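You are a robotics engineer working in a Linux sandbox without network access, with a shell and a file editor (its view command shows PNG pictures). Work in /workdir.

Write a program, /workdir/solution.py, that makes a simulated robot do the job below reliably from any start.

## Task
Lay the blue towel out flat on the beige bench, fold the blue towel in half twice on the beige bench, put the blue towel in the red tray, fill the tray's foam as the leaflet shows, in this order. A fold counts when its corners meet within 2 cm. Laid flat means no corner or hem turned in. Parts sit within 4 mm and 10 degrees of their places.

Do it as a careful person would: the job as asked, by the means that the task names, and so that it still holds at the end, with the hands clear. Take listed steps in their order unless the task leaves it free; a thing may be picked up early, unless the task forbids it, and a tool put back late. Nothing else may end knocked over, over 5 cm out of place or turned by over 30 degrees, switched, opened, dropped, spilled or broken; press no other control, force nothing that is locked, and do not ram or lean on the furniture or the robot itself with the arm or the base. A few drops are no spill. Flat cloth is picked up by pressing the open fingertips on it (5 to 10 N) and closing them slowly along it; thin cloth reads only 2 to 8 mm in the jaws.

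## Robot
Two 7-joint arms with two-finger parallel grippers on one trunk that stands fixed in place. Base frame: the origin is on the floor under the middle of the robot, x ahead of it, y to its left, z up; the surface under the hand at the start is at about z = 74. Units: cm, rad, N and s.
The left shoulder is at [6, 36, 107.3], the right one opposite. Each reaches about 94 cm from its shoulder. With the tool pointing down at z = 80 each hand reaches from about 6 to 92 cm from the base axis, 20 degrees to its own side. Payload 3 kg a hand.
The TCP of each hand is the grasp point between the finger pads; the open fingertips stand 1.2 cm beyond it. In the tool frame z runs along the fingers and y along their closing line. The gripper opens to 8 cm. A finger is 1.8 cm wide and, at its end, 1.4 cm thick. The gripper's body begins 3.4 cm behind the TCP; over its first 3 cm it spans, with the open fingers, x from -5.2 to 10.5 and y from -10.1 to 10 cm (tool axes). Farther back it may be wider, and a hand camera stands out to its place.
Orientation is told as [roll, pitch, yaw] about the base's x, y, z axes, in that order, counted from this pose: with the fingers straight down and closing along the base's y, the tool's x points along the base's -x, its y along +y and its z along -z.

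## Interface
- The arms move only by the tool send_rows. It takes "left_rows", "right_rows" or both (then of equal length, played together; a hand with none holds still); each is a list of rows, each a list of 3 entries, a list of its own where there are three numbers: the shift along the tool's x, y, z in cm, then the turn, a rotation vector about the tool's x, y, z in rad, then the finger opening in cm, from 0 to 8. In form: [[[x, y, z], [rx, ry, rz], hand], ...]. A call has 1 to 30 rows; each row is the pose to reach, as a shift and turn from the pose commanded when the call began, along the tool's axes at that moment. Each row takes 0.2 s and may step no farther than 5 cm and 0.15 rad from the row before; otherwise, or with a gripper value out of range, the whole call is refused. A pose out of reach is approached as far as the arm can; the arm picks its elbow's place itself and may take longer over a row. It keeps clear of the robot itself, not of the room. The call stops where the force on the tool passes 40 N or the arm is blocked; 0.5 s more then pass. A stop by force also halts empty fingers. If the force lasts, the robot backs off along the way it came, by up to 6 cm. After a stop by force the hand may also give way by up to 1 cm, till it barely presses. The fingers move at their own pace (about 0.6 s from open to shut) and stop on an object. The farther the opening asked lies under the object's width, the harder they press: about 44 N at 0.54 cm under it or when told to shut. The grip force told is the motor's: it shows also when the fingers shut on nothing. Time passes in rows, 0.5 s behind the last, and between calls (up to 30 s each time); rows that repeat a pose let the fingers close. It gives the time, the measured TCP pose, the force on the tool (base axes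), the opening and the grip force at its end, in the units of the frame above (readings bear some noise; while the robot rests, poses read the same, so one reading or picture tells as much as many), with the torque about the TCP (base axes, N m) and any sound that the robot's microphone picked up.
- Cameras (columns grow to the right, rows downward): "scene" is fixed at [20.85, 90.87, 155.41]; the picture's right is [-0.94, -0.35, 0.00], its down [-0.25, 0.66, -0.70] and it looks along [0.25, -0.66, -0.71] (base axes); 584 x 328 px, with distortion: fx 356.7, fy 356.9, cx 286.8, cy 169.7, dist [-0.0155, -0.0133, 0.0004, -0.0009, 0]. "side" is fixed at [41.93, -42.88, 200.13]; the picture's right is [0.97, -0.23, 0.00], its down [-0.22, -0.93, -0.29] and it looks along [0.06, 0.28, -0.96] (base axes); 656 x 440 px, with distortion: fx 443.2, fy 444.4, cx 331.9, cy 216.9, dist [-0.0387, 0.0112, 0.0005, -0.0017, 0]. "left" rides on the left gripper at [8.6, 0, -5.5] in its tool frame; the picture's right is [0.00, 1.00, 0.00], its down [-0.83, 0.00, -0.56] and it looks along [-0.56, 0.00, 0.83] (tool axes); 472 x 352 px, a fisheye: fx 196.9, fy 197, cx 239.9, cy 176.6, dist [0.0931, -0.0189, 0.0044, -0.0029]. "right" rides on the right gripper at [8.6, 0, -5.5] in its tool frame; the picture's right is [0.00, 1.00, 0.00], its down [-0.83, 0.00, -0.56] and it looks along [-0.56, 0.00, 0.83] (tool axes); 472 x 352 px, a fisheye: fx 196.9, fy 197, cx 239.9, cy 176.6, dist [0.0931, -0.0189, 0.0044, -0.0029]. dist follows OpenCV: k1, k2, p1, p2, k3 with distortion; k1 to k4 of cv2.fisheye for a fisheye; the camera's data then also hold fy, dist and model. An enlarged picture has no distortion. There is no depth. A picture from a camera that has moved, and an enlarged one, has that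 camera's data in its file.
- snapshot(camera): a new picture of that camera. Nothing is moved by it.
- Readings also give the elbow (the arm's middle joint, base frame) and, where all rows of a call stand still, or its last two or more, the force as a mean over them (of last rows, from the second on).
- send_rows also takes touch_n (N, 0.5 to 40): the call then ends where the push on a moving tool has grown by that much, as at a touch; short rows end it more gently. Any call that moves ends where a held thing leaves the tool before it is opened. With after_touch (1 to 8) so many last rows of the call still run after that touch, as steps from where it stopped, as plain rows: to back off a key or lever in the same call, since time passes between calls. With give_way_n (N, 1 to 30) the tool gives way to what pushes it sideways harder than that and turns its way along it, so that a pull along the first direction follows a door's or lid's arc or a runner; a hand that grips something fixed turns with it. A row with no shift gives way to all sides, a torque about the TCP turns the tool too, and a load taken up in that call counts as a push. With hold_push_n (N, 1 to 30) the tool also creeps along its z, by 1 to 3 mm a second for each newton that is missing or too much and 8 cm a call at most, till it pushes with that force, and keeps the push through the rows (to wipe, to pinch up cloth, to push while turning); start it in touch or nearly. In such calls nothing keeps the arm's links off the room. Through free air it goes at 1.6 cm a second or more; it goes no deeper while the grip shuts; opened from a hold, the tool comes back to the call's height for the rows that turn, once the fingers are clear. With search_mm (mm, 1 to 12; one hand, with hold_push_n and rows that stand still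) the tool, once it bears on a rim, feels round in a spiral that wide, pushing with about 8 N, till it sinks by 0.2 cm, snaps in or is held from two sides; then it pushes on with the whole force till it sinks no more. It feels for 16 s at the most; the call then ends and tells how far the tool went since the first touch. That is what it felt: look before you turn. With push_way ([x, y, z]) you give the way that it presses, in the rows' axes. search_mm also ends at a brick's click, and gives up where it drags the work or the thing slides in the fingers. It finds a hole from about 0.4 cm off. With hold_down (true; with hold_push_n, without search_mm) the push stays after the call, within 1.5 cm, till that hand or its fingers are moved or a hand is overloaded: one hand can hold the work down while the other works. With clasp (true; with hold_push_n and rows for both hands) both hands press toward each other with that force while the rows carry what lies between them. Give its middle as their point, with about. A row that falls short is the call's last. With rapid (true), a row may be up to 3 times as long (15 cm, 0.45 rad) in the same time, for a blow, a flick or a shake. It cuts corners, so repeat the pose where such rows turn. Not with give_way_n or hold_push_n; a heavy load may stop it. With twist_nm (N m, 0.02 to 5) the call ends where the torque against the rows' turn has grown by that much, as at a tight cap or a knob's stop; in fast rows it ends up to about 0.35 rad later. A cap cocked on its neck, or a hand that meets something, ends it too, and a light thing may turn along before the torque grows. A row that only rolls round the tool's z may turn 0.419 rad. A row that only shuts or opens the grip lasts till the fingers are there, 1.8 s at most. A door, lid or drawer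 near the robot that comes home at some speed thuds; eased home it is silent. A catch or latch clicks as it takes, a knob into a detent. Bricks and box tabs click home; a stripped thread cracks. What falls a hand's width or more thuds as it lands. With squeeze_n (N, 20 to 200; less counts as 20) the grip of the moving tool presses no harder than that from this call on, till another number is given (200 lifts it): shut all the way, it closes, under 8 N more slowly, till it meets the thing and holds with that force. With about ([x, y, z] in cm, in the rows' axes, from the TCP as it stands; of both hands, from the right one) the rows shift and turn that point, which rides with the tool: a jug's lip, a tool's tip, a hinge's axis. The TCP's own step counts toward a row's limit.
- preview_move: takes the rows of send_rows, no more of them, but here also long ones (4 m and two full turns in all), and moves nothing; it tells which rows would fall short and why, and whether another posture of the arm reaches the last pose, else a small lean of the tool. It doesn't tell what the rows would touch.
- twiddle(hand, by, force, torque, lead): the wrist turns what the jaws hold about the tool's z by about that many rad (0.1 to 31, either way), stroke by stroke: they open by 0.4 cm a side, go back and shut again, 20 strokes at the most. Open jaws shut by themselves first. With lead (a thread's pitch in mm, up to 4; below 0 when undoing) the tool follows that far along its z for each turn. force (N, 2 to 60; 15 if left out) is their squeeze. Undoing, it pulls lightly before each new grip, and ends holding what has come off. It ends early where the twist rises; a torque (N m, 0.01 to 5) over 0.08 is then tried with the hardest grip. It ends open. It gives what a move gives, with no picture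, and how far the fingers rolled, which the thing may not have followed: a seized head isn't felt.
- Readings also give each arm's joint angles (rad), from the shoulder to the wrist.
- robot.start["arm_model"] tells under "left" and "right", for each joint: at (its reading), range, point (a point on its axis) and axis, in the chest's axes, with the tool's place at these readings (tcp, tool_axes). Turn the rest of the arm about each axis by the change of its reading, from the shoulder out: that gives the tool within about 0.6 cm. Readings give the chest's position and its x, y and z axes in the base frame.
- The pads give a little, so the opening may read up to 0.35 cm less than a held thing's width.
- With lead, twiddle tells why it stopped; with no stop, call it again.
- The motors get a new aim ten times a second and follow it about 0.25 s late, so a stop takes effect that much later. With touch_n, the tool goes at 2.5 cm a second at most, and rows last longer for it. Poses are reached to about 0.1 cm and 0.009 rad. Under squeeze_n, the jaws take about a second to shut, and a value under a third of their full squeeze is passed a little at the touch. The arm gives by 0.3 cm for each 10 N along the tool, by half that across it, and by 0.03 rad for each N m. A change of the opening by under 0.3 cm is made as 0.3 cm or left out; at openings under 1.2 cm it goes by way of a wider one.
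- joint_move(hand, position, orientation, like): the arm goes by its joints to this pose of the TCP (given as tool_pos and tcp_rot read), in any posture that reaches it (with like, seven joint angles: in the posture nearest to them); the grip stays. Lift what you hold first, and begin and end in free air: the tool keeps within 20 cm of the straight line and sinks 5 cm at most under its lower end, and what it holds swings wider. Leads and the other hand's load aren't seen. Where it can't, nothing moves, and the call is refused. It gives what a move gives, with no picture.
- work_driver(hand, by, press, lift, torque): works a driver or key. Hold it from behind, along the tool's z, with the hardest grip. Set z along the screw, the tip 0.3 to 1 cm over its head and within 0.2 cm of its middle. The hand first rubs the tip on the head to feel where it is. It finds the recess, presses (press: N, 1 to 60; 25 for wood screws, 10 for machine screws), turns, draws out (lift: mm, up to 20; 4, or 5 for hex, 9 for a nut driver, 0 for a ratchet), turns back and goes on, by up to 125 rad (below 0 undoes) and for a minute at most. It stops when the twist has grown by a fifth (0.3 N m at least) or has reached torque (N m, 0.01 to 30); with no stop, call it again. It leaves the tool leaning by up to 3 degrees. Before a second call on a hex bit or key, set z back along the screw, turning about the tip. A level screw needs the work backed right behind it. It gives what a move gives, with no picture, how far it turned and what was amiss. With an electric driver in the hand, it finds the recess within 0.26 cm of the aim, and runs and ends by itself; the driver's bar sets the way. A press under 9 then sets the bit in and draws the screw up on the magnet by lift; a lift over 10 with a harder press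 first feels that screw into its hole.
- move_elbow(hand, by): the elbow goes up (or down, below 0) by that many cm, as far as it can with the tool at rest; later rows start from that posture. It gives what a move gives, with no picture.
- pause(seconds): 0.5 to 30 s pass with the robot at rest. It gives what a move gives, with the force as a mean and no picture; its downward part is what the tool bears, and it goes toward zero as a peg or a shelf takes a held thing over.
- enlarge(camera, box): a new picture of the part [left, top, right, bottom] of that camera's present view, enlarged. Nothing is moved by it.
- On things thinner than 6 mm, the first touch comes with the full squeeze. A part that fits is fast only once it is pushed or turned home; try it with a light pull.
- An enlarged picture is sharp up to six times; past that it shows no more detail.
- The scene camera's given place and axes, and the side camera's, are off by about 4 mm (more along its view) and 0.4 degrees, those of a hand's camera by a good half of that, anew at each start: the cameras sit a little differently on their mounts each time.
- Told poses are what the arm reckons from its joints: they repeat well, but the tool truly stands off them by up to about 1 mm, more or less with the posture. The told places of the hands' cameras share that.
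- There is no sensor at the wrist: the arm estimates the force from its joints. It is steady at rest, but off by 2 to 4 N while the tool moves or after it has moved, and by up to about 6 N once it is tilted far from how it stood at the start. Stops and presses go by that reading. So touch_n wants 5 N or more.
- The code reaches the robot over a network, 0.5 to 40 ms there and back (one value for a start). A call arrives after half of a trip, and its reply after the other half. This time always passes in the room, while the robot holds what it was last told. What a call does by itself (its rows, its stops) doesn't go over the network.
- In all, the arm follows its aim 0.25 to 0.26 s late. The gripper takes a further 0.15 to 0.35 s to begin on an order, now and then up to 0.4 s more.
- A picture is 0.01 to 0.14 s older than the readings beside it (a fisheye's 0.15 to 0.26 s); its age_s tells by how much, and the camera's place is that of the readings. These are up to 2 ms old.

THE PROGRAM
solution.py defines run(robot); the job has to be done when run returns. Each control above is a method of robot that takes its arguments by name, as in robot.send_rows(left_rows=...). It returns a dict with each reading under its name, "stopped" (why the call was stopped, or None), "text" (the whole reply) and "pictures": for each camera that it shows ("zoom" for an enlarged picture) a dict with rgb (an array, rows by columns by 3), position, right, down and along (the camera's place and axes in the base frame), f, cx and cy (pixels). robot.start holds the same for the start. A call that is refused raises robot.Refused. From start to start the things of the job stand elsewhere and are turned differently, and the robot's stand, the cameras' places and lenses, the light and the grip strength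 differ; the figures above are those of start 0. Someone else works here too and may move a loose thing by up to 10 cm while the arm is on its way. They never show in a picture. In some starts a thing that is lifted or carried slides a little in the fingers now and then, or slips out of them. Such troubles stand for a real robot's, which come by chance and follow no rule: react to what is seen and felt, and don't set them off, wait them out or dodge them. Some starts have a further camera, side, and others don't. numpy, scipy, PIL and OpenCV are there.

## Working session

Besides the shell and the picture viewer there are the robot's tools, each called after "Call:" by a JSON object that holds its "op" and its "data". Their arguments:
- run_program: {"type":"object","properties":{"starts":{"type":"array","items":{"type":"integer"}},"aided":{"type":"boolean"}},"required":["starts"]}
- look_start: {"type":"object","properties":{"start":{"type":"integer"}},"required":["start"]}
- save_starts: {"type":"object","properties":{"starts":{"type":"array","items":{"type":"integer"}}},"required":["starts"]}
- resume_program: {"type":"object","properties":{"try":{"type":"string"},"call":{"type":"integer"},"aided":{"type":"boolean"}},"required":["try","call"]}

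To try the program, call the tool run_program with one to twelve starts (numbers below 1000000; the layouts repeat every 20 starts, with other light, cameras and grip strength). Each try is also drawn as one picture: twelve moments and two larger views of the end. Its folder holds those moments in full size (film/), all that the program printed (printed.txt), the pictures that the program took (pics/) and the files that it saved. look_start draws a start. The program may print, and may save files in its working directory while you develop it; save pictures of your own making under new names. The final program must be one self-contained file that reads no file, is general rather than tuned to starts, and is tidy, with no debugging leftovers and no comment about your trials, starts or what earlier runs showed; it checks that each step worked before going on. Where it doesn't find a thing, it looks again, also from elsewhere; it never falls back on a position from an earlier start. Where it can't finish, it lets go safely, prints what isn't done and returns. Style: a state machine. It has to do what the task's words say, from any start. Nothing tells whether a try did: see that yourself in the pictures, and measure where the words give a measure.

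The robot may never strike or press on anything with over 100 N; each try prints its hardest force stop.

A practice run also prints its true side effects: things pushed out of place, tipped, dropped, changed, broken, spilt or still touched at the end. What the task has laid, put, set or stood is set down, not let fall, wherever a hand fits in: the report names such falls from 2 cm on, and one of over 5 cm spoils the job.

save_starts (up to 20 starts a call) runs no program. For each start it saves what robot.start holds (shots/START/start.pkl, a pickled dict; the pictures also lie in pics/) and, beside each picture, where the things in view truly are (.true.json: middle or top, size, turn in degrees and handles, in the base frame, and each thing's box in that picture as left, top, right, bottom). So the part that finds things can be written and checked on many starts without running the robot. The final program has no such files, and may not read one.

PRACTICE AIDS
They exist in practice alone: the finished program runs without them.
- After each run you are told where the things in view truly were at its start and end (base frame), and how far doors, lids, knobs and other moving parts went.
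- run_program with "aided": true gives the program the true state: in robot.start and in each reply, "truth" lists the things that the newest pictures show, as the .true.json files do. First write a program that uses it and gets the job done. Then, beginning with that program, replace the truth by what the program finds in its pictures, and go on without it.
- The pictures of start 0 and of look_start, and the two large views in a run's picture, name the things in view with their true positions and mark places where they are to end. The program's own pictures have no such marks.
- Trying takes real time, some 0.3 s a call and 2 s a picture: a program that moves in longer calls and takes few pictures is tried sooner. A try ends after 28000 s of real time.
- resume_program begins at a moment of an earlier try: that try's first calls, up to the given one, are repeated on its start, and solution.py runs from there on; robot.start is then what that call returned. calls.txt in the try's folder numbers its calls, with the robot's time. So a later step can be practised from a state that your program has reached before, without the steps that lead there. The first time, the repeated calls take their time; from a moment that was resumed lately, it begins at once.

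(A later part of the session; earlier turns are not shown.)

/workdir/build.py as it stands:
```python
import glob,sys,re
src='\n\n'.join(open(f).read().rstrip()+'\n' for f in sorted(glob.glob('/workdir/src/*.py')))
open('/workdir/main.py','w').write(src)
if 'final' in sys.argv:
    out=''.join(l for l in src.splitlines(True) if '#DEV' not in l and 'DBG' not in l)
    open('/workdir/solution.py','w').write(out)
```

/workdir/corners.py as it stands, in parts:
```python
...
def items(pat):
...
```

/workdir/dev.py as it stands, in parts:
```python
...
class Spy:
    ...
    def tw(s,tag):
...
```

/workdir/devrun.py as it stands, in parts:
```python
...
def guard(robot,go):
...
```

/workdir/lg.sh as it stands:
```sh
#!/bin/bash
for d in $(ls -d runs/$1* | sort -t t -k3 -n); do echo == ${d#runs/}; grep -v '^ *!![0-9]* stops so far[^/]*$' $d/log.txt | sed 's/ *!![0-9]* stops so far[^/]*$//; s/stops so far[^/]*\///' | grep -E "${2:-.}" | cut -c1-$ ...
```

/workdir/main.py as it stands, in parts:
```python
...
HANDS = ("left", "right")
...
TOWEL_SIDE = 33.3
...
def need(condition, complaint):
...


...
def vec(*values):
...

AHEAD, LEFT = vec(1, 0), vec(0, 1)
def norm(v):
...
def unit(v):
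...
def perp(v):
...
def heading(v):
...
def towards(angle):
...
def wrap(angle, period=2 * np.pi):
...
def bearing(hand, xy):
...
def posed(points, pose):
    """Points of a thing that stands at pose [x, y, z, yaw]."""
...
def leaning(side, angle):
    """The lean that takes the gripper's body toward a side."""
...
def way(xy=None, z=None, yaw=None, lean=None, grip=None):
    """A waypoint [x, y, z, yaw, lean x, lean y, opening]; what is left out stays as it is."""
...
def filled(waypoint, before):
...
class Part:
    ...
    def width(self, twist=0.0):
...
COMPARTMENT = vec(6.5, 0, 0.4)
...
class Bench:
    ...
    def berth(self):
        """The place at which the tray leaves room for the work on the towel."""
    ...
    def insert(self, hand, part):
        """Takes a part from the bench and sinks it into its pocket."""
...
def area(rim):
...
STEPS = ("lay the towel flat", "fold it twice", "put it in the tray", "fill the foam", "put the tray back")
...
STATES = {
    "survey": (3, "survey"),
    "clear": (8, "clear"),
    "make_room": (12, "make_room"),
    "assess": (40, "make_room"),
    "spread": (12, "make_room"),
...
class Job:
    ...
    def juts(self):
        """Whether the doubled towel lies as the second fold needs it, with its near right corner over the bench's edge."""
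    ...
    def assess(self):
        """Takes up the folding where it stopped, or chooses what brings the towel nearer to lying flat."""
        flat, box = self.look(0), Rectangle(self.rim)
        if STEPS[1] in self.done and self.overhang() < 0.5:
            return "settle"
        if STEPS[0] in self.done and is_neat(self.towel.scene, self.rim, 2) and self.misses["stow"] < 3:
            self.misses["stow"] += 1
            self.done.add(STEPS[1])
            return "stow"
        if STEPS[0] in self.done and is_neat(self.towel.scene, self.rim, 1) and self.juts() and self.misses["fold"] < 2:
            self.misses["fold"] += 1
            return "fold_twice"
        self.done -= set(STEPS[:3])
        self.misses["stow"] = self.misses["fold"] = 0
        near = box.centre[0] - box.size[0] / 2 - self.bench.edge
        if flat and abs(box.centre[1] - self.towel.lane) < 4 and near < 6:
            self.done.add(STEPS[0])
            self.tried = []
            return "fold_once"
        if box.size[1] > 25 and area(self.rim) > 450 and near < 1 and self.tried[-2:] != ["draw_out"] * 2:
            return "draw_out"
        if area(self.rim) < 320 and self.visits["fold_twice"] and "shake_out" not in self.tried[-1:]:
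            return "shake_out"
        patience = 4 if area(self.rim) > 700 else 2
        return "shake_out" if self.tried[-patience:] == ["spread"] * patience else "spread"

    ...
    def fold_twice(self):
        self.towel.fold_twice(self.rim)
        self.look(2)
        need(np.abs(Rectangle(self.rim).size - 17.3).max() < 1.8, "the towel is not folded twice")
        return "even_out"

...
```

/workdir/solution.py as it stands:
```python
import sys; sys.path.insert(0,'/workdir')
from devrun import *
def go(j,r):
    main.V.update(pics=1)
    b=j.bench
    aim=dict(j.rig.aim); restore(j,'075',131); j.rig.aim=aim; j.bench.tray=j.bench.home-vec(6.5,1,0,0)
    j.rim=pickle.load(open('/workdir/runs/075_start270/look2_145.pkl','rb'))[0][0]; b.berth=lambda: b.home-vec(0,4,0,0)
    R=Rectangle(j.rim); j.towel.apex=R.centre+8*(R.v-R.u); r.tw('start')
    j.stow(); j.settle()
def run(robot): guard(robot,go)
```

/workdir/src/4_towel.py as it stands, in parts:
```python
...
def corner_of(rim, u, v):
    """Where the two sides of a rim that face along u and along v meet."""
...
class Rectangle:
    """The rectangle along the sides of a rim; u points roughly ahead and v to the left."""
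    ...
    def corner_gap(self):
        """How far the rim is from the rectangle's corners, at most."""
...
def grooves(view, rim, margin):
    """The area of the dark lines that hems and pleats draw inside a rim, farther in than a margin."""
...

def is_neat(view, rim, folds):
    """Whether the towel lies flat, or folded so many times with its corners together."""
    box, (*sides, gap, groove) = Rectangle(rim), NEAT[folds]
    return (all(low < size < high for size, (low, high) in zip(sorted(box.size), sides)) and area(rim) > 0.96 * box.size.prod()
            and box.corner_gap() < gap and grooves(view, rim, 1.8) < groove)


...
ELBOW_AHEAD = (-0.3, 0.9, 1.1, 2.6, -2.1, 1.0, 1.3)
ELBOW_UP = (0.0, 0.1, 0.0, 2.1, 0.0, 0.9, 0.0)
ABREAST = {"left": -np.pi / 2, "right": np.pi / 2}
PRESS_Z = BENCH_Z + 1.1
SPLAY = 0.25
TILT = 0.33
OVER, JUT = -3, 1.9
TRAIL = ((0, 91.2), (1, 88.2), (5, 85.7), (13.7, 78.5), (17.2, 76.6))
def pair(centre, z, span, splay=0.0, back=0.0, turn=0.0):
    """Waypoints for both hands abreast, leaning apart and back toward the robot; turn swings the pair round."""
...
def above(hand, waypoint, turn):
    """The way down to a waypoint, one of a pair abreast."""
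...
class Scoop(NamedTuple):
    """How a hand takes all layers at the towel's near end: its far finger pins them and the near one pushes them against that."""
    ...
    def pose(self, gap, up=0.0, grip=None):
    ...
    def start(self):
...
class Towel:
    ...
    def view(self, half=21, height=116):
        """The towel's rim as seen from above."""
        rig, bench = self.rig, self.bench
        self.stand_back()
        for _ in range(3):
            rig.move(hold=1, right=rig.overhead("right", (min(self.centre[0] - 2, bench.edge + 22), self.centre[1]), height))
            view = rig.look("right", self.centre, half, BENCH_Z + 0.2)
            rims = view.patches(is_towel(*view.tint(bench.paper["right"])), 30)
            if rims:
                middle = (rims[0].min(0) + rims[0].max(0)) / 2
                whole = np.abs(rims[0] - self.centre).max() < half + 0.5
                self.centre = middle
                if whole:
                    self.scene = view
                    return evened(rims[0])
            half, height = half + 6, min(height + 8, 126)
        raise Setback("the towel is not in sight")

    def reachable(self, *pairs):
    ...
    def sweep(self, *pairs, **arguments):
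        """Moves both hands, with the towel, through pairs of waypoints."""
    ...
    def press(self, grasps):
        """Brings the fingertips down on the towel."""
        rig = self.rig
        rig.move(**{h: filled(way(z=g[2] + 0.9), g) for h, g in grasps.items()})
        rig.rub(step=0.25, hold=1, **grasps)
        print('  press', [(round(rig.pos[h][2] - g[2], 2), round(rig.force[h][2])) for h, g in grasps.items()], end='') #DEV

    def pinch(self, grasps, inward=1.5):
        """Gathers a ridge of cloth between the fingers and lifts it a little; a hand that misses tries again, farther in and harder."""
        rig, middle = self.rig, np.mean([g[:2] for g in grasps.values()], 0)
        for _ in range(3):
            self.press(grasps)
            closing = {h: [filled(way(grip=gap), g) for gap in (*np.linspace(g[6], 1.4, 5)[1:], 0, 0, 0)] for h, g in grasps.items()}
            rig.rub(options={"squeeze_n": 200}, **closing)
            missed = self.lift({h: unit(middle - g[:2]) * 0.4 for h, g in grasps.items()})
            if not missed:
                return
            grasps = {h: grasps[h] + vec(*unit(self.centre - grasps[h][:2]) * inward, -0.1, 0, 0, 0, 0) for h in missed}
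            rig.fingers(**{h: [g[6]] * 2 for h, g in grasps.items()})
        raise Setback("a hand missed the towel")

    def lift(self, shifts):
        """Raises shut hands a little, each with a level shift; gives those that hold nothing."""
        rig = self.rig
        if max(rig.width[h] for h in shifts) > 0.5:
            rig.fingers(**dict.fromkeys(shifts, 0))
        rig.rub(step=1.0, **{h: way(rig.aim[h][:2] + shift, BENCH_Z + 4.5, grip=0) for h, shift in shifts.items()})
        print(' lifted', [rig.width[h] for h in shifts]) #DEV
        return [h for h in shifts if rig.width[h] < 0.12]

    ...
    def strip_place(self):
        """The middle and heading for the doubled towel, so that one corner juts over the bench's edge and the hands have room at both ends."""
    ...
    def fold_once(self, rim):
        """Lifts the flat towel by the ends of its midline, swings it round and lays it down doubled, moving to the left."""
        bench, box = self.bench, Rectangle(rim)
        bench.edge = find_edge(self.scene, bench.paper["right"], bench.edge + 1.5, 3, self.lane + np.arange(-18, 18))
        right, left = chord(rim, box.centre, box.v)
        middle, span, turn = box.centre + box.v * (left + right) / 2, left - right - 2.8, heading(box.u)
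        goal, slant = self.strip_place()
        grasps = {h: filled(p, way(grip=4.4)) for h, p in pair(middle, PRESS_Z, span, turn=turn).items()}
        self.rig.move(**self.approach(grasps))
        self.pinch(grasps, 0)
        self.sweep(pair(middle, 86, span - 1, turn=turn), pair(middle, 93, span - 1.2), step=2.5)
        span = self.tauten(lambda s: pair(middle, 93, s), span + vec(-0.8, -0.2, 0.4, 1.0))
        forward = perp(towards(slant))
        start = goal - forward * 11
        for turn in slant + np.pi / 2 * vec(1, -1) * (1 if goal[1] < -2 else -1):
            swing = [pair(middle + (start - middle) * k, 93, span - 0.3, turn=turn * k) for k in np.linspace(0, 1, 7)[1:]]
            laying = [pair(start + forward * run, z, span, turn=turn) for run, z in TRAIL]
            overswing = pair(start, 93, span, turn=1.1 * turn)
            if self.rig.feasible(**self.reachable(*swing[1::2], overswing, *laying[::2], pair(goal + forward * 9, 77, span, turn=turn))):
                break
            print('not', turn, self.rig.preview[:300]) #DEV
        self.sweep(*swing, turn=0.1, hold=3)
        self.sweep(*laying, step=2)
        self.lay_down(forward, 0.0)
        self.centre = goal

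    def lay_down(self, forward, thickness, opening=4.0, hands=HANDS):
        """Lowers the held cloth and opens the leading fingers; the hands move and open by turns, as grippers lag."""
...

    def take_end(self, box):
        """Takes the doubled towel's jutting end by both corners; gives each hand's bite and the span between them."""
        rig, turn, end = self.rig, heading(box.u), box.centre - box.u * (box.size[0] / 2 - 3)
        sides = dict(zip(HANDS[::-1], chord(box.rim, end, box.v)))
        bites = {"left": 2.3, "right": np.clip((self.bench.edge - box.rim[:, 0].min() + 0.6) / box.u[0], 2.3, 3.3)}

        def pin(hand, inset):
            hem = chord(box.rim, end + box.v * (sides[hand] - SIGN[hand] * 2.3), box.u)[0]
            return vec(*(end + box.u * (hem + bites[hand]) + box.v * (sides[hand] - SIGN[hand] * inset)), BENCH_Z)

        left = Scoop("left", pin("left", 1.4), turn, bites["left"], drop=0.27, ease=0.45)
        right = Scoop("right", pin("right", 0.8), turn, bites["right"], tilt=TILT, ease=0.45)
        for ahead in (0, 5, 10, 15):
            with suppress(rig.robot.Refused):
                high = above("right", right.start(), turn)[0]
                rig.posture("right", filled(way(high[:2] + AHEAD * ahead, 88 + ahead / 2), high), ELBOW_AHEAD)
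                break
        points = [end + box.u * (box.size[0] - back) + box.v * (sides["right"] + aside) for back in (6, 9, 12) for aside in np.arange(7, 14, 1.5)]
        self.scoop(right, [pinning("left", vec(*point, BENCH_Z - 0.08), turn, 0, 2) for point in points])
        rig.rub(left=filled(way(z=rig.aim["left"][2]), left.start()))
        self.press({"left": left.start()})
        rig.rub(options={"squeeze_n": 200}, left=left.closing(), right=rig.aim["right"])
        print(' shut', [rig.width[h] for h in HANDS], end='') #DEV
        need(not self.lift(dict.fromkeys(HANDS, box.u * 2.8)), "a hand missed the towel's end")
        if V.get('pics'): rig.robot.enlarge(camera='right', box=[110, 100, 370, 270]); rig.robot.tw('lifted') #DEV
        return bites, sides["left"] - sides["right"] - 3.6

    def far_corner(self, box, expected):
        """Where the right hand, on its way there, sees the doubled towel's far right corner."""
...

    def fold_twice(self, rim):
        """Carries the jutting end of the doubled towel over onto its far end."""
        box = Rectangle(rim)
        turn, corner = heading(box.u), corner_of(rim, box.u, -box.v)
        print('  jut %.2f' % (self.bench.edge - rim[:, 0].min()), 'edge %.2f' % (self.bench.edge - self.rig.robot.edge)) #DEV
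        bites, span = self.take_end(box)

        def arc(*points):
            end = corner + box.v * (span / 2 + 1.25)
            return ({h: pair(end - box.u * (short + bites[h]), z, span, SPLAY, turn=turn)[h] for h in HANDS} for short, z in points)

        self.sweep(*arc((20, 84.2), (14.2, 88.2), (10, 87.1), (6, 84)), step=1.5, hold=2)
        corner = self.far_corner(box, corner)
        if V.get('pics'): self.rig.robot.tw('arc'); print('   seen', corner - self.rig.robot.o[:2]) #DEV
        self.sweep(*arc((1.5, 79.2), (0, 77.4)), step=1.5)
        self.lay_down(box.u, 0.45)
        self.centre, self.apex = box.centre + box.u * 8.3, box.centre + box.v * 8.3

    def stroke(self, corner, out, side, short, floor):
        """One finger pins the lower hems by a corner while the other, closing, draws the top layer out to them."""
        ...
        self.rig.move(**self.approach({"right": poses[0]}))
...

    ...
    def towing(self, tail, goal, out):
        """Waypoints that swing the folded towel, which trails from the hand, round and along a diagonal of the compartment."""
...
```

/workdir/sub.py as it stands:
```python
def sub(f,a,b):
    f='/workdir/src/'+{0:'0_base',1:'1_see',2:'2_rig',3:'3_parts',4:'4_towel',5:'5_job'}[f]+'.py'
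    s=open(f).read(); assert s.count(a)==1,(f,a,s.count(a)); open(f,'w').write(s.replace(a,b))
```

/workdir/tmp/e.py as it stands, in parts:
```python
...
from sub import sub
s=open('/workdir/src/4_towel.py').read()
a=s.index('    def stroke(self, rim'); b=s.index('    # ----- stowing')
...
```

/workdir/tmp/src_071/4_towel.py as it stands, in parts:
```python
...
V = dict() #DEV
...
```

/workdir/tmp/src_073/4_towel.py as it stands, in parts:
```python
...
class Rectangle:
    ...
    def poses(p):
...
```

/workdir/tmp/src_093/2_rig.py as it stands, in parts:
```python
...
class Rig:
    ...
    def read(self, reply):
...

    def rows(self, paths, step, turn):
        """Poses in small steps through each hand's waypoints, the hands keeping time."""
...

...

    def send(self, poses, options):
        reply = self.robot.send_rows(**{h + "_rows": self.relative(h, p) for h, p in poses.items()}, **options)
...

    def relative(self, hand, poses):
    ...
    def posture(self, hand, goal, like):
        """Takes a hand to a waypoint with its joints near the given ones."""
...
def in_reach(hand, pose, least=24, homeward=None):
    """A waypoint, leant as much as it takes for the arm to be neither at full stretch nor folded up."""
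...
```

```bash
cd /workdir; python - <<'E'
from sub import sub
s=open('src/2_rig.py').read()
i=s.index('    def rows(self'); k=s.index('    def send(self')
s=s[:i]+'''    def rows(self, paths, step, turn=0.145, hold=0):
        """Poses in small steps through each hand's waypoints, the hands keeping time; the last is held for some more."""
        paths = {h: list(np.atleast_2d(w)) for h, w in paths.items()}
        rows = {h: [self.aim[h]] for h in paths}
        for i in range(max(map(len, paths.values()))):
            goals = {h: filled(w[min(i, len(w) - 1)], rows[h][-1]) for h, w in paths.items()}
            count = max(max(norm(d[:3]) / step, np.hypot(d[3], norm(d[4:6])) / turn + 0.05)
                        for d in (goals[h] - rows[h][-1] for h in paths))
            for h in paths:
                line = np.linspace(rows[h][-1], goals[h], int(np.ceil(count)) + 1)[1:]
                line[:, 6] = goals[h][6]
                rows[h].extend(line)
        return {h: poses[1:] + poses[-1:] * hold for h, poses in rows.items()}

    def feasible(self, **paths):
        """Whether the arms could run through waypoints without falling short."""
        rows = {h + "_rows": self.relative(h, poses[:30]) for h, poses in self.rows(paths, 10, 0.5).items()}
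        self.preview = self.robot.preview_move(**rows)["text"] #DEV
        return "fall short" not in self.preview #DEV
        return "fall short" not in self.robot.preview_move(**rows)["text"]

    def play(self, rows, options):
        """Sends poses; if a call is cut short, gives those that are left, from the one it stopped in."""
        count = len(next(iter(rows.values())))
        for first in range(0, count, 30):
            if not self.send({h: poses[first:first + 30] for h, poses in rows.items()}, options or {}):
                stop = re.search(r"(?:stopped in|the arm can:) rows? (\\d+)", self.text)
                return {h: poses[min(first + (int(stop[1]) if stop else 1), count) - 1:] for h, poses in rows.items()}
        return None

    def attempt(self, step=4.5, turn=0.145, hold=0, options=None, **paths):
        """Runs the hands through their waypoints, together; tells whether they got to the last."""
        return not self.play(self.rows(paths, step, turn, hold), options)

    def move(self, step=4.5, turn=0.145, hold=0, options=None, **paths):
        """Runs the hands to their last waypoints, going on past a pose that is just out of reach and after one passing jolt."""
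        rest, jolted = self.play(self.rows(paths, step, turn, hold), options), False
        for _ in range(10):
            if not rest:
                return
            short = re.search(r"short by ([\\d.]+) cm and ([\\d.]+) rad", self.text)
            if short:
                last = all(np.allclose(poses[0], poses[-1]) for poses in rest.values())
                need(float(short[1]) < (0.4 if last else 2.6) and float(short[2]) < (0.04 if last else 0.2), "a pose is out of reach")
                rest = None if last else self.play(self.rows({h: poses[1:] for h, poses in rest.items()}, step, turn), options)
            else:
                need("its limit" in self.text and not jolted and max(norm(self.force[h]) for h in rest) < 12, "a move was cut short")
                rest, jolted = self.play(self.rows(rest, min(step, 1.5), turn / 2), options), True
        need(not rest, "a move keeps falling short")

    def rub(self, step=4.5, hold=0, options=None, **paths):
        """Runs a short, light move in touch with the bench, going on from where a passing jolt stopped it."""
        rows = self.rows(paths, step, hold=hold)
        for _ in range(8):
            rows = self.play(self.rows(rows, 4.5), options)
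            if not rows or "stopped in" not in self.text or max(norm(self.force[h]) for h in rows) > 25:
                return

'''+s[k:]
open('src/2_rig.py','w').write(s)

sub(4,'''ELBOW_UP = (''','''ELBOW_IN = (1.0, 0.4, -0.3, 2.6, 0.9, -0.1, -1.1)
ELBOW_UP = (''')
sub(4,'OVER, JUT = -3, 1.9','OVER, JUT = -3, 1.35')
sub(4,'''def is_neat(view, rim, folds):''','''def is_neat(view, rim, folds, slack=0.0):''')
sub(4,'''and box.corner_gap() < gap and grooves(view, rim, 1.8) < groove)''','''and box.corner_gap() < gap + slack and grooves(view, rim, 1.8) < groove + 3 * slack)''')
sub(4,'''    def pinch(self, grasps, inward=1.5):''','''    def pinch(self, grasps, inward=1.5, least=0.12):''')
sub(4,'''        for _ in range(3):
            self.press(grasps)''','''        for thinnest in (least, least, 0.12):
            self.press(grasps)''')
sub(4,'''for h, g in grasps.items()})
            if not missed:''','''for h, g in grasps.items()}, thinnest)
            if not missed:''')
sub(4,'''    def lift(self, shifts):
        """Raises shut hands a little, each with a level shift; gives those that hold nothing."""''','''    def lift(self, shifts, least=0.12):
        """Raises shut hands a little, each with a level shift; gives those that hold too little."""''')
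sub(4,'if rig.width[h] < 0.12]','if rig.width[h] < least]')
sub(4,'self.pinch(grasps, 0)','self.pinch(grasps, 0, 0.19)')
sub(4,'''    def take_end(self, box):
        """Takes the doubled towel's jutting end by both corners; gives each hand's bite and the span between them."""''','''    def poise(self, how, onward):
        """Brings the right arm near a scoop, in a posture from which it can go on through some waypoints."""
        rig, path = self.rig, above("right", how.start(), how.turn)
        for like in (ELBOW_AHEAD, ELBOW_IN, ELBOW_AHEAD):
            for ahead in (0, 5, 10, 15):
                with suppress(rig.robot.Refused):
                    rig.posture("right", filled(way(path[0][:2] + AHEAD * ahead, 88 + ahead / 2), path[0]), like)
                    break
            if rig.feasible(right=[*path, how.start(), how.pose(0.5), *onward]):
                return
            print('   not', like[0], ahead, rig.joints['right'], rig.preview[:150].replace('\\n', ' ')) #DEV

    def take_end(self, box, onward, misses):
        """Takes the doubled towel's jutting end by both corners; gives each hand's bite and the span between them."""''')
sub(4,'''        bites = {"left": 2.3, "right": np.clip((self.bench.edge - box.rim[:, 0].min() + 0.6) / box.u[0], 2.3, 3.3)}
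''','''        bite = np.clip((self.bench.edge - box.rim[:, 0].min() + 1.0) / box.u[0], 2.5, 4.0)
        bites = {"left": 2.4 + 0.2 * misses, "right": bite + (0, 0.4, -0.3, 0.7)[misses]}
''')
sub(4,'''tilt=TILT, ease=0.45)
        for ahead in (0, 5, 10, 15):
            with suppress(rig.robot.Refused):
                high = above("right", right.start(), turn)[0]
                rig.posture("right", filled(way(high[:2] + AHEAD * ahead, 88 + ahead / 2), high), ELBOW_AHEAD)
                break
''','''tilt=TILT, ease=0.55)
        self.poise(right, onward)
''')
sub(4,'''        need(not self.lift(dict.fromkeys(HANDS, box.u * 2.8)), "a hand missed the towel's end")
''','''        shut = rig.width["right"]
        need(not self.lift(dict.fromkeys(HANDS, box.u * 2.8)), "a hand missed the towel's end")
        need(shut + rig.width["right"] > 0.56 or misses > 2, "the right hand holds only one layer")
''')
s=open('src/4_towel.py').read()
i=s.index('    def fold_twice(self'); k=s.index('    def stroke(self')
s=s[:i]+'''    def fold_twice(self, rim, misses):
        """Carries the jutting end of the doubled towel over onto its far end."""
        box = Rectangle(rim)
        turn, corner, bites, span = heading(box.u), corner_of(rim, box.u, -box.v), dict.fromkeys(HANDS, 3), 13
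        print('  jut %.2f' % (self.bench.edge - rim[:, 0].min()), 'edge %.2f' % (self.bench.edge - self.rig.robot.edge)) #DEV

        def arc(*points):
            end = corner + box.v * (span / 2 + 1.25)
            return ({h: pair(end - box.u * (short + bites[h]), z, span, SPLAY, turn=turn)[h] for h in HANDS} for short, z in points)

        bites, span = self.take_end(box, self.reachable(*arc((14, 88), (-0.5, 77), (-2.5, 76), (-2.5, 81), (3, 92)))["right"], misses)
        print('   bites', bites) #DEV
        self.sweep(*arc((20, 84.2), (14.2, 88.2), (10, 87.1), (6, 84)), step=1.5, hold=2)
        corner = self.far_corner(box, corner)
        if V.get('pics'): self.rig.robot.tw('arc'); print('   seen', corner - self.rig.robot.o[:2]) #DEV
        self.centre, self.apex = box.centre + box.u * 8.3, box.centre + box.v * 8.3
        self.sweep(*arc((1.0, 79.2), (-0.5, 77.4)), step=1.5)
        self.lay_down(box.u, 0.45)

'''+s[k:]
open('src/4_towel.py','w').write(s)

sub(5,'''        if STEPS[0] in self.done and is_neat(self.towel.scene, self.rim, 1) and self.juts() and self.misses["fold"] < 2:
            self.misses["fold"] += 1
            return "fold_twice"
''','''        if STEPS[0] in self.done and is_neat(self.towel.scene, self.rim, 1, min(self.misses["fold"], 1)) and self.juts() and self.misses["fold"] < 4:
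            return "fold_twice"
''')
sub(5,'''        self.towel.fold_twice(self.rim)
''','''        self.misses["fold"] += 1
        self.towel.fold_twice(self.rim, self.misses["fold"] - 1)
''')
sub(5,'''        if STEPS[0] in self.done and is_neat(self.towel.scene, self.rim, 2) and self.misses["stow"] < 3:
            self.misses["stow"] += 1
            self.done.add(STEPS[1])
            return "stow"
''','''        if self.misses["fold"] and is_neat(self.towel.scene, self.rim, 2, STEPS[1] in self.done) and self.misses["stow"] < 3:
            self.misses["stow"] += 1
            return "stow" if STEPS[1] in self.done else "even_out"
''')
E
python build.py
cat > tmp/pv.py <<'E'
import sys; sys.path.insert(0,'/workdir')
from devrun import *
L=[(26,-12.5),(26,-7.5),(31,-12.5),(31,-22.5),(31,-27.5),(36,-7.5),(36,-27.5),(46,-12.5),(46,-17.5),(41,-22.5),(36,-17.5),(41,-12.5)]
def go(j,r):
    b,t,rig=j.bench,j.towel,j.rig
    k=(r.no//20)%6
    rig.move(left=[way(z=110),way((46,45))],right=way(z=105))
    for e,ty in (L[k],L[k+6]):
        print('== layout',e,ty)
        b.edge=e-0.7; b.home=vec(e+20.5,ty-11.5,74,0); b.tray=b.berth(); t.lane=b.home[1]+23.7; b.leaflet=vec(e+33,b.home[1]+45,74,0)
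        c,turn=t.strip_place(); u=towards(turn); v=perp(u); corner=c+u*16.7-v*8.35
        how=Scoop('right',vec(*(c-u*(16.7-3)-v*(8.35-.8)),74),turn,3,tilt=TILT,ease=.55)
        onward=t.reachable(*[pair(corner+v*7.75-u*(s+3),z,13,SPLAY,turn=turn) for s,z in ((14,88),(-.5,77),(-2.5,76),(-2.5,81),(3,92))])['right']
        try:
            rig.posture('right',way((50,-25),104,0,(0,0)),ELBOW_UP)
            t.poise(how,onward); print('poised',rig.joints['right'])
            rig.attempt(right=way(z=100))
            tail=unit(u-v); p=c+v*8.35+tail*1.9
            g=in_reach('right',way(p,PRESS_Z,max(.6+wrap(heading(tail)-.6),bearing('right',p)-1.9),(0,0),6.6))
            rig.posture('right',filled(way(z=96),g),ELBOW_UP); print('tow from',g,rig.joints['right'])
            a=rig.aim['right']; rig.aim['right']=filled(way(z=78.5),g); path=t.towing(tail,posed(COMPARTMENT,b.tray)[:2],towards(.75*np.pi)); rig.aim['right']=a
            print('tow',rig.feasible(right=[g,*path[1::2],path[-1],filled(way(z=76.2),path[-1]),filled(way(z=90),path[-1])]),rig.preview[:400])
        except (Setback,r.Refused) as ex: print('EX',ex)
def run(robot): guard(robot,go)
E
cp tmp/pv.py solution.py
```

```text
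(no output)
```

Call:
{"op": "run_program", "data": {"starts": [8,28,48,68,88,108], "aided": true}}

```text
start 8: the program ran to its end; ended at 26 s after 14 calls; force stops 0; side effects: none; picture: runs/095_start8/film.png
truly, at the start (base frame, cm): blue towel middle [43.5, 6.3, 76.0], its own corners [[47.1, 6.8, 74.1], [49.3, -2.7, 75.6], [46.4, -5.5, 75.5], [37.9, 15.0, 74.1]], 28% lying open; beige bench top [49.8, 8.0, 74.0], turned -90.0 degrees; red tray top [53.0, -24.0, 74.4], turned -90.0 degrees; grease tin middle [42.5, 43.2, 75.8], turned -168.0 degrees; oil bottle middle [43.5, 56.2, 78.3], turned -16.0 degrees; threadlock bottle middle [67.5, 16.1, 77.5], turned 57.0 degrees; bit case middle [31.1, 48.2, 76.1], turned -6.0 degrees; earplug case middle [50.9, 28.1, 76.0], turned 152.0 degrees; air coupling middle [45.6, 33.9, 76.1], turned 69.0 degrees; leaflet middle [64.6, 47.0, 88.3], turned -91.0 degrees; red tray middle [46.5, -24.0, 75.5], turned -90.0 degrees
truly, at the end (base frame, cm): blue towel middle [43.5, 6.3, 76.0], its own corners [[47.1, 6.8, 74.1], [49.3, -2.7, 75.6], [46.4, -5.5, 75.5], [37.9, 15.0, 74.1]], 28% lying open; beige bench top [49.8, 8.0, 74.0], turned -90.0 degrees; red tray top [53.0, -24.0, 74.4], turned -90.0 degrees; grease tin middle [42.5, 43.2, 75.8], turned -168.0 degrees; oil bottle middle [43.5, 56.2, 78.3], turned -16.0 degrees; threadlock bottle middle [67.5, 16.1, 77.5], turned 57.0 degrees; bit case middle [31.1, 48.2, 76.1], turned -6.0 degrees; earplug case middle [50.9, 28.1, 76.0], turned 152.0 degrees; air coupling middle [45.6, 33.9, 76.1], turned 69.0 degrees; leaflet middle [64.6, 47.0, 88.3], turned -91.0 degrees; red tray middle [46.5, -24.0, 75.5], turned -90.0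 degrees

start 28: the program ran to its end; ended at 24 s after 13 calls; force stops 0; side effects: none; picture: runs/095_start28/film.png
truly, at the start (base frame, cm): blue towel middle [43.5, 6.3, 76.0], its own corners [[47.1, 6.8, 74.1], [49.3, -2.7, 75.6], [46.4, -5.5, 75.5], [37.9, 15.0, 74.1]], 28% lying open; beige bench top [49.7, 8.0, 74.0], turned -90.0 degrees; red tray top [53.0, -24.0, 74.4], turned -90.0 degrees; grease tin middle [42.5, 43.2, 75.8], turned -168.0 degrees; oil bottle middle [43.5, 56.2, 78.3], turned -16.0 degrees; threadlock bottle middle [67.5, 16.1, 77.5], turned 57.0 degrees; bit case middle [31.1, 48.2, 76.1], turned -6.0 degrees; earplug case middle [50.9, 28.1, 76.0], turned 152.0 degrees; air coupling middle [45.6, 33.9, 76.1], turned 69.0 degrees; leaflet middle [64.6, 47.0, 88.3], turned -91.0 degrees; red tray middle [46.5, -24.0, 75.5], turned -90.0 degrees
truly, at the end (base frame, cm): blue towel middle [43.5, 6.3, 76.0], its own corners [[47.1, 6.8, 74.1], [49.3, -2.7, 75.6], [46.4, -5.5, 75.5], [37.9, 15.0, 74.1]], 28% lying open; beige bench top [49.7, 8.0, 74.0], turned -90.0 degrees; red tray top [53.0, -24.0, 74.4], turned -90.0 degrees; grease tin middle [42.5, 43.2, 75.8], turned -168.0 degrees; oil bottle middle [43.5, 56.2, 78.3], turned -16.0 degrees; threadlock bottle middle [67.5, 16.1, 77.5], turned 57.0 degrees; bit case middle [31.1, 48.2, 76.1], turned -6.0 degrees; earplug case middle [50.9, 28.1, 76.0], turned 152.0 degrees; air coupling middle [45.6, 33.9, 76.1], turned 69.0 degrees; red tray middle [46.5, -24.0, 75.5], turned -90.0 degrees; leaflet middle [64.6, 47.0, 88.3], turned -91.0 degrees

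start 48: the program ran to its end; ended at 26 s after 13 calls; force stops 1, the hardest at 40 N; side effects: none; picture: runs/095_start48/film.png
truly, at the start (base frame, cm): blue towel middle [43.5, 6.3, 76.0], its own corners [[47.1, 6.8, 74.1], [49.3, -2.7, 75.6], [46.4, -5.5, 75.5], [37.9, 15.0, 74.1]], 28% lying open; beige bench top [49.8, 8.0, 74.0], turned -90.0 degrees; red tray top [53.0, -24.0, 74.4], turned -90.0 degrees; grease tin middle [42.5, 43.2, 75.8], turned -168.0 degrees; oil bottle middle [43.5, 56.2, 78.3], turned -16.0 degrees; threadlock bottle middle [67.5, 16.1, 77.5], turned 57.0 degrees; bit case middle [31.1, 48.2, 76.1], turned -6.0 degrees; earplug case middle [50.9, 28.1, 76.0], turned 152.0 degrees; air coupling middle [45.6, 33.9, 76.1], turned 69.0 degrees; leaflet middle [64.6, 47.0, 88.3], turned -91.0 degrees; red tray middle [46.5, -24.0, 75.5], turned -90.0 degrees
truly, at the end (base frame, cm): blue towel middle [43.5, 6.3, 76.0], its own corners [[47.1, 6.8, 74.1], [49.3, -2.7, 75.6], [46.4, -5.5, 75.5], [37.9, 15.0, 74.1]], 28% lying open; beige bench top [49.8, 8.0, 74.0], turned -90.0 degrees; red tray top [53.0, -24.0, 74.4], turned -90.0 degrees; grease tin middle [42.5, 43.2, 75.8], turned -168.0 degrees; oil bottle middle [43.5, 56.2, 78.3], turned -16.0 degrees; threadlock bottle middle [67.5, 16.1, 77.5], turned 57.0 degrees; bit case middle [31.1, 48.2, 76.1], turned -6.0 degrees; earplug case middle [50.9, 28.1, 76.0], turned 152.0 degrees; air coupling middle [45.6, 33.9, 76.1], turned 69.0 degrees; leaflet middle [64.6, 47.0, 88.3], turned -91.0 degrees; red tray middle [46.5, -24.0, 75.5], turned -90.0 degrees

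start 68: the program ran to its end; ended at 30 s after 14 calls; force stops 0; side effects: none; picture: runs/095_start68/film.png
truly, at the start (base frame, cm): blue towel middle [43.5, 6.3, 76.0], its own corners [[47.1, 6.8, 74.1], [49.3, -2.7, 75.6], [46.4, -5.5, 75.5], [37.9, 15.0, 74.1]], 28% lying open; beige bench top [49.8, 8.0, 74.0], turned -90.0 degrees; red tray top [53.0, -24.0, 74.4], turned -90.0 degrees; grease tin middle [42.5, 43.2, 75.8], turned -168.0 degrees; oil bottle middle [43.5, 56.2, 78.3], turned -16.0 degrees; threadlock bottle middle [67.5, 16.1, 77.5], turned 57.0 degrees; bit case middle [31.1, 48.2, 76.1], turned -6.0 degrees; earplug case middle [50.9, 28.1, 76.0], turned 152.0 degrees; air coupling middle [45.6, 33.9, 76.1], turned 69.0 degrees; leaflet middle [64.6, 47.0, 88.3], turned -91.0 degrees; red tray middle [46.5, -24.0, 75.5], turned -90.0 degrees
truly, at the end (base frame, cm): blue towel middle [43.5, 6.3, 76.0], its own corners [[47.1, 6.8, 74.1], [49.3, -2.7, 75.6], [46.4, -5.5, 75.5], [37.9, 15.0, 74.1]], 28% lying open; beige bench top [49.8, 8.0, 74.0], turned -90.0 degrees; red tray top [53.0, -24.0, 74.4], turned -90.0 degrees; grease tin middle [42.5, 43.2, 75.8], turned -168.0 degrees; oil bottle middle [43.5, 56.2, 78.3], turned -16.0 degrees; threadlock bottle middle [67.5, 16.1, 77.5], turned 57.0 degrees; bit case middle [31.1, 48.2, 76.1], turned -6.0 degrees; earplug case middle [50.9, 28.1, 76.0], turned 152.0 degrees; air coupling middle [45.6, 33.9, 76.1], turned 69.0 degrees; leaflet middle [64.6, 47.0, 88.3], turned -91.0 degrees; red tray middle [46.5, -24.0, 75.5], turned -90.0 degrees

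start 88: the program ran to its end; ended at 35 s after 16 calls; force stops 0; side effects: none; picture: runs/095_start88/film.png
truly, at the start (base frame, cm): blue towel middle [43.5, 6.3, 76.0], its own corners [[47.1, 6.8, 74.1], [49.3, -2.7, 75.6], [46.4, -5.5, 75.5], [37.9, 15.0, 74.1]], 28% lying open; beige bench top [49.8, 8.0, 74.0], turned -90.0 degrees; red tray top [53.0, -24.0, 74.4], turned -90.0 degrees; grease tin middle [42.5, 43.2, 75.8], turned -168.0 degrees; oil bottle middle [43.5, 56.2, 78.3], turned -16.0 degrees; threadlock bottle middle [67.5, 16.1, 77.5], turned 57.0 degrees; bit case middle [31.1, 48.2, 76.1], turned -6.0 degrees; earplug case middle [50.9, 28.1, 76.0], turned 152.0 degrees; air coupling middle [45.6, 33.9, 76.1], turned 69.0 degrees; leaflet middle [64.6, 47.0, 88.3], turned -91.0 degrees; red tray middle [46.5, -24.0, 75.5], turned -90.0 degrees
truly, at the end (base frame, cm): blue towel middle [43.5, 6.3, 76.0], its own corners [[47.1, 6.8, 74.1], [49.3, -2.7, 75.6], [46.4, -5.5, 75.5], [37.9, 15.0, 74.1]], 28% lying open; beige bench top [49.8, 8.0, 74.0], turned -90.0 degrees; red tray top [53.0, -24.0, 74.4], turned -90.0 degrees; grease tin middle [42.5, 43.2, 75.8], turned -168.0 degrees; oil bottle middle [43.5, 56.2, 78.3], turned -16.0 degrees; threadlock bottle middle [67.5, 16.1, 77.5], turned 57.0 degrees; bit case middle [31.1, 48.2, 76.1], turned -6.0 degrees; earplug case middle [50.9, 28.1, 76.0], turned 152.0 degrees; air coupling middle [45.6, 33.9, 76.1], turned 69.0 degrees; leaflet middle [64.6, 47.0, 88.3], turned -91.0 degrees; red tray middle [46.5, -24.0, 75.5], turned -90.0 degrees

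start 108: the program ran to its end; ended at 26 s after 13 calls; force stops 0; side effects: none; picture: runs/095_start108/film.png
truly, at the start (base frame, cm): blue towel middle [43.5, 6.3, 76.0], its own corners [[47.1, 6.8, 74.1], [49.3, -2.7, 75.6], [46.4, -5.5, 75.5], [37.9, 15.0, 74.1]], 28% lying open; beige bench top [49.8, 8.0, 74.0], turned -90.0 degrees; red tray top [53.0, -24.0, 74.4], turned -90.0 degrees; grease tin middle [42.5, 43.2, 75.8], turned -168.0 degrees; oil bottle middle [43.5, 56.2, 78.3], turned -16.0 degrees; threadlock bottle middle [67.5, 16.1, 77.5], turned 57.0 degrees; bit case middle [31.1, 48.2, 76.1], turned -6.0 degrees; earplug case middle [50.9, 28.1, 76.0], turned 152.0 degrees; air coupling middle [45.6, 33.9, 76.1], turned 69.0 degrees; leaflet middle [64.6, 47.0, 88.3], turned -91.0 degrees; red tray middle [46.5, -24.0, 75.5], turned -90.0 degrees
truly, at the end (base frame, cm): blue towel middle [43.5, 6.3, 76.0], its own corners [[47.1, 6.8, 74.1], [49.3, -2.7, 75.6], [46.4, -5.5, 75.5], [37.9, 15.0, 74.1]], 28% lying open; beige bench top [49.8, 8.0, 74.0], turned -90.0 degrees; red tray top [53.0, -24.0, 74.4], turned -90.0 degrees; grease tin middle [42.5, 43.2, 75.8], turned -168.0 degrees; oil bottle middle [43.5, 56.2, 78.3], turned -16.0 degrees; threadlock bottle middle [67.5, 16.1, 77.5], turned 57.0 degrees; bit case middle [31.1, 48.2, 76.1], turned -6.0 degrees; earplug case middle [50.9, 28.1, 76.0], turned 152.0 degrees; air coupling middle [45.6, 33.9, 76.1], turned 69.0 degrees; leaflet middle [64.6, 47.0, 88.3], turned -91.0 degrees; red tray middle [46.5, -24.0, 75.5], turned -90.0 degrees
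```

```bash
cd /workdir; ./lg.sh 095 . 330 | grep -v 'in tray\|END\|^\[end'
```

```text
== 095_start8
== layout 26 -12.5
  place [1.4 2.6 1.6 2.3]
poised [-0.86  1.36  1.66  2.76 -1.82  1.43  0.74]
tow from [45.76  5.73 75.1  -1.09  0.    0.    6.6 ] [-1.1  -1.39  1.46  1.98  1.36  1.6   1.15]
tow False right hand would fall short: row 14, 15, 16, 17, 18, 19, 20, 21 (row 14: joint 7 at its end (1 is at the shoulder); short by 0.8 cm and 1.309 rad; another posture of the arm reaches the last pose)
== layout 36 -27.5
  place [8.  1.9 6.  1.9]
poised [ 0.23 -0.06  0.19  2.79 -1.53  0.06  0.77]
tow from [56.09 -4.39 75.1  -1.19  0.    0.    6.6 ] [ 1.47  0.44 -0.97  2.01  0.45  0.93  1.44]
tow False right hand would fall short: row 13, 14, 15, 16, 17, 18, 19, 20, 21 (row 13: joint 7 at its end (1 is at the shoulder); short by 0.8 cm and 1.187 rad; another posture of the arm reaches the last pose)
== 095_start28
== layout 26 -7.5
  place [0.7 7.2 0.6 1.7]
poised [-0.37  1.07  1.55  2.54 -1.68  1.35  1.2 ]
tow from [46.75 11.17 75.1  -1.04  0.    0.    6.6 ] [ 1.62  0.49 -0.84  1.89  0.44  0.96  1.62]
tow False right hand would fall short: row 15, 16, 17, 18, 19, 20, 21, 22 (row 15: joint 7 at its end (1 is at the shoulder); short by 1.0 cm and 1.449 rad; another posture of the arm reaches the last pose)
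== layout 46 -12.5
  place [9.2 8.1 2.6 2.4]
poised [-0.62  0.64  1.23  2.39 -1.57  0.63  0.58]
  !!12 the right wrist leant on something, up to 25 N / stopped (right hand): the arm was blocked
tow from [65.76  6.73 75.1  -1.14  0.    0.    6.6 ] [ 0.28  0.62  0.19  1.52 -0.17  1.38  1.37]
tow False right hand would fall short: row 16, 17, 18, 19, 20, 21 (row 16: joint 7 at its end (1 is at the shoulder); short by 1.0 cm and 1.449 rad; another posture of the arm reaches the last pose)
== 095_start48
== layout 31 -12.5
  place [2.9 4.  2.6 2.4]
poised [-0.8   0.68  1.58  2.7  -1.65  0.81  0.89]
tow from [50.76  6.73 75.1  -1.14  0.    0.    6.6 ] [ 1.54  0.48 -0.85  1.9   0.44  0.96  1.61]
tow False right hand would fall short: row 13, 14, 15, 16, 17, 18, 19, 20, 21 (row 13: joint 7 at its end (1 is at the shoulder); short by 1.0 cm and 1.501 rad; another posture of the arm reaches the last pose)
== layout 46 -17.5
  place [10.3  6.6  2.6  2.4]
poised [-0.78  0.55  1.25  2.48 -1.58  0.52  0.54]
  !!12 stopped (right hand):  limit at 40 N
tow from [65.76  1.73 75.1  -1.14  0.    0.    6.6 ] [ 1.03  0.78 -0.66  1.46  0.31  1.37  1.69]
tow False right hand would fall short: row 11, 12, 13, 14, 15, 16, 17, 18, 19, 20 (row 11: joint 2, 7 at its end (1 is at the shoulder); short by 1.2 cm and 1.745 rad; another posture of the arm reaches the last pose)
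== 095_start68
== layout 31 -22.5
  place [4.7 2.2 6.  1.9]
poised [-1.03  1.31  1.65  2.75 -1.82  1.33  0.63]
tow from [51.09  0.61 75.1  -1.19  0.    0.    6.6 ] [-1.23 -1.37  1.48  1.97  1.35  1.58  1.12]
tow False right hand would fall short: row 13, 14, 15, 16, 17, 18, 19, 20, 21 (row 13: joint 7 at its end (1 is at the shoulder); short by 0.8 cm and 1.239 rad; another posture of the arm reaches the last pose)
== layout 41 -22.5
  place [9.5 3.5 2.6 2.4]
poised [-1.1   0.41  1.45  2.67 -1.64  0.39  0.59]
tow from [60.76 -3.27 75.1  -1.14  0.    0.    6.6 ] [ 1.27  0.54 -0.83  1.82  0.47  0.99  1.38]
tow False right hand would fall short: row 13, 14, 15, 16, 17, 18, 19, 20, 21 (row 13: joint 7 at its end (1 is at the shoulder); short by 0.9 cm and 1.361 rad; another posture of the arm reaches the last pose)
== 095_start88
== layout 31 -27.5
  place [5.9 1.9 7.  1.8]
   not -0.3 5 [-1.1   1.    1.7   2.77 -1.7   1.1   0.77] right hand would fall short: row 11, 12, 13 (row 11: joint 1, 3, 6 at its end (1 is at the shoulder); short by 5.0 cm and 0.017 rad; another posture o
poised [ 1.08  0.12  0.11  2.65  1.96 -0.4  -1.91]
  !!7 right hand: row 3 (row 3: joint 5, 6 at its end; short by 0.6 cm and 0.0 rad)
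tow from [51.59 -2.67 75.1  -1.27  0.    0.    6.6 ] [-1.23 -1.33  1.48  2.03  1.31  1.54  1.14]
tow False right hand would fall short: row 14, 15, 16, 17, 18, 19, 20, 21, 22, 23 (row 14: joint 7 at its end (1 is at the shoulder); short by 0.8 cm and 1.309 rad; another posture of the arm reaches the last pose)
== layout 36 -17.5
  place [6.2 3.4 2.6 2.4]
poised [-1.    0.49  1.56  2.71 -1.64  0.55  0.75]
tow from [55.76  1.73 75.1  -1.14  0.    0.    6.6 ] [ 1.46  0.53 -0.9   1.88  0.49  0.98  1.46]
tow False right hand would fall short: row 13, 14, 15, 16, 17, 18, 19, 20, 21 (row 13: joint 7 at its end (1 is at the shoulder); short by 0.9 cm and 1.414 rad; another posture of the arm reaches the last pose)
== 095_start108
== layout 36 -7.5
  place [3.9 7.1 2.6 2.4]
poised [-0.54  0.65  1.37  2.49 -1.58  0.76  0.81]
tow from [55.76 11.73 75.1  -1.14  0.    0.    6.6 ] [ 1.52  0.81 -1.    1.56  0.72  1.17  1.51]
tow False right hand would fall short: row 13, 14, 15, 16, 17, 18, 19, 20, 21 (row 13: joint 7 at its end (1 is at the shoulder); short by 1.1 cm and 1.641 rad; another posture of the arm reaches the last pose)
== layout 41 -12.5
  place [7.1 6.6 2.6 2.4]
poised [-0.69  0.59  1.33  2.5  -1.59  0.65  0.69]
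tow from [60.76  6.73 75.1  -1.14  0.    0.    6.6 ] [ 1.42  0.85 -1.02  1.52  0.76  1.2   1.4 ]
tow False right hand would fall short: row 13, 14, 15, 16, 17, 18, 19, 20, 21 (row 13: joint 7 at its end (1 is at the shoulder); short by 1.0 cm and 1.571 rad; another posture of the arm reaches the last pose)
```

```bash
cd /workdir; python - <<'E'
from sub import sub
sub(4,'''        with suppress(rig.robot.Refused):
            rig.posture("right", filled(way(z=96), grasp), ELBOW_UP)
''','''        with suppress(rig.robot.Refused):
            facing = bearing("right", point)
            rig.posture("right", filled(way(z=96), grasp), (facing, 0.3, 0, 1.9, 0, 1.0, facing - grasp[3]))
            print('   tow posture', rig.joints['right']) #DEV
''')
sub(2,'''        self.mount, self.text = {}, ""''','''        self.elbow, self.mount, self.text = {}, {}, ""''')
sub(2,'''            self.joints[h] = vec(*reply[h + "_joint angles"])
''','''            self.joints[h], self.elbow[h] = vec(*reply[h + "_joint angles"]), vec(*reply[h + "_elbow"])
''')
sub(2,'''    def posture(self, hand, goal, like):''','''    def rise(self, hand, z):
        """Takes a hand straight up; a wrist that is bent far backward is straightened on the way."""
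        pose = filled(way(z=max(z, self.aim[hand][2])), self.aim[hand])
        if self.joints[hand][5] < -0.4:
            pose[4:6] += leaning(self.elbow[hand][:2] - pose[:2], 0.04 * (pose[2] - self.aim[hand][2]))
        self.attempt(step=2, **{hand: in_reach(hand, pose)})

    def posture(self, hand, goal, like):''')
sub(5,'''                rig.attempt(**{hand: in_reach(hand, filled(way(z=max(88, rig.aim[hand][2])), rig.aim[hand]))})
''','''                rig.rise(hand, 88)
''')
sub(5,'''        if area(self.rim) > 0.95 * TOWEL_SIDE ** 2:''','''        if not self.tried and self.visits["fold_once"] and area(self.rim) > 480:
            candidates.sort(key=lambda hem: self.rim[list(hem[1:]), 1].sum())
        elif area(self.rim) > 0.95 * TOWEL_SIDE ** 2:''')
sub(5,'''"""Takes the likeliest hem; of a towel that keeps a corner turned in, one that ends at that corner."""''','''"""Takes the likeliest hem: of a doubled towel the open side, of one with a corner turned in one that ends there."""''')
E
python build.py
cat > tmp/batch.py <<'E'
import sys; sys.path.insert(0,'/workdir')
from devrun import *
def go(j,r):
    main.V.update(pics=0)
    main.STATES.update(fold_twice=(4,'make_room'),stow=(2,'make_room'),spread=(3,'make_room'),fold_once=(2,'make_room'),clear=(4,'clear'),shake_out=(1,'make_room'),draw_out=(4,'make_room'))
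    j.dock=lambda: None; j.tidy=lambda: None
    so,sp=j.shake_out,j.spread
    j.shake_out=lambda: None if j.visits['fold_twice'] else so()
    j.spread=lambda: None if j.visits['fold_twice'] else sp()
    j.run()
def run(robot): guard(robot,go)
E
cp tmp/batch.py solution.py
```

```text
(no output)
```

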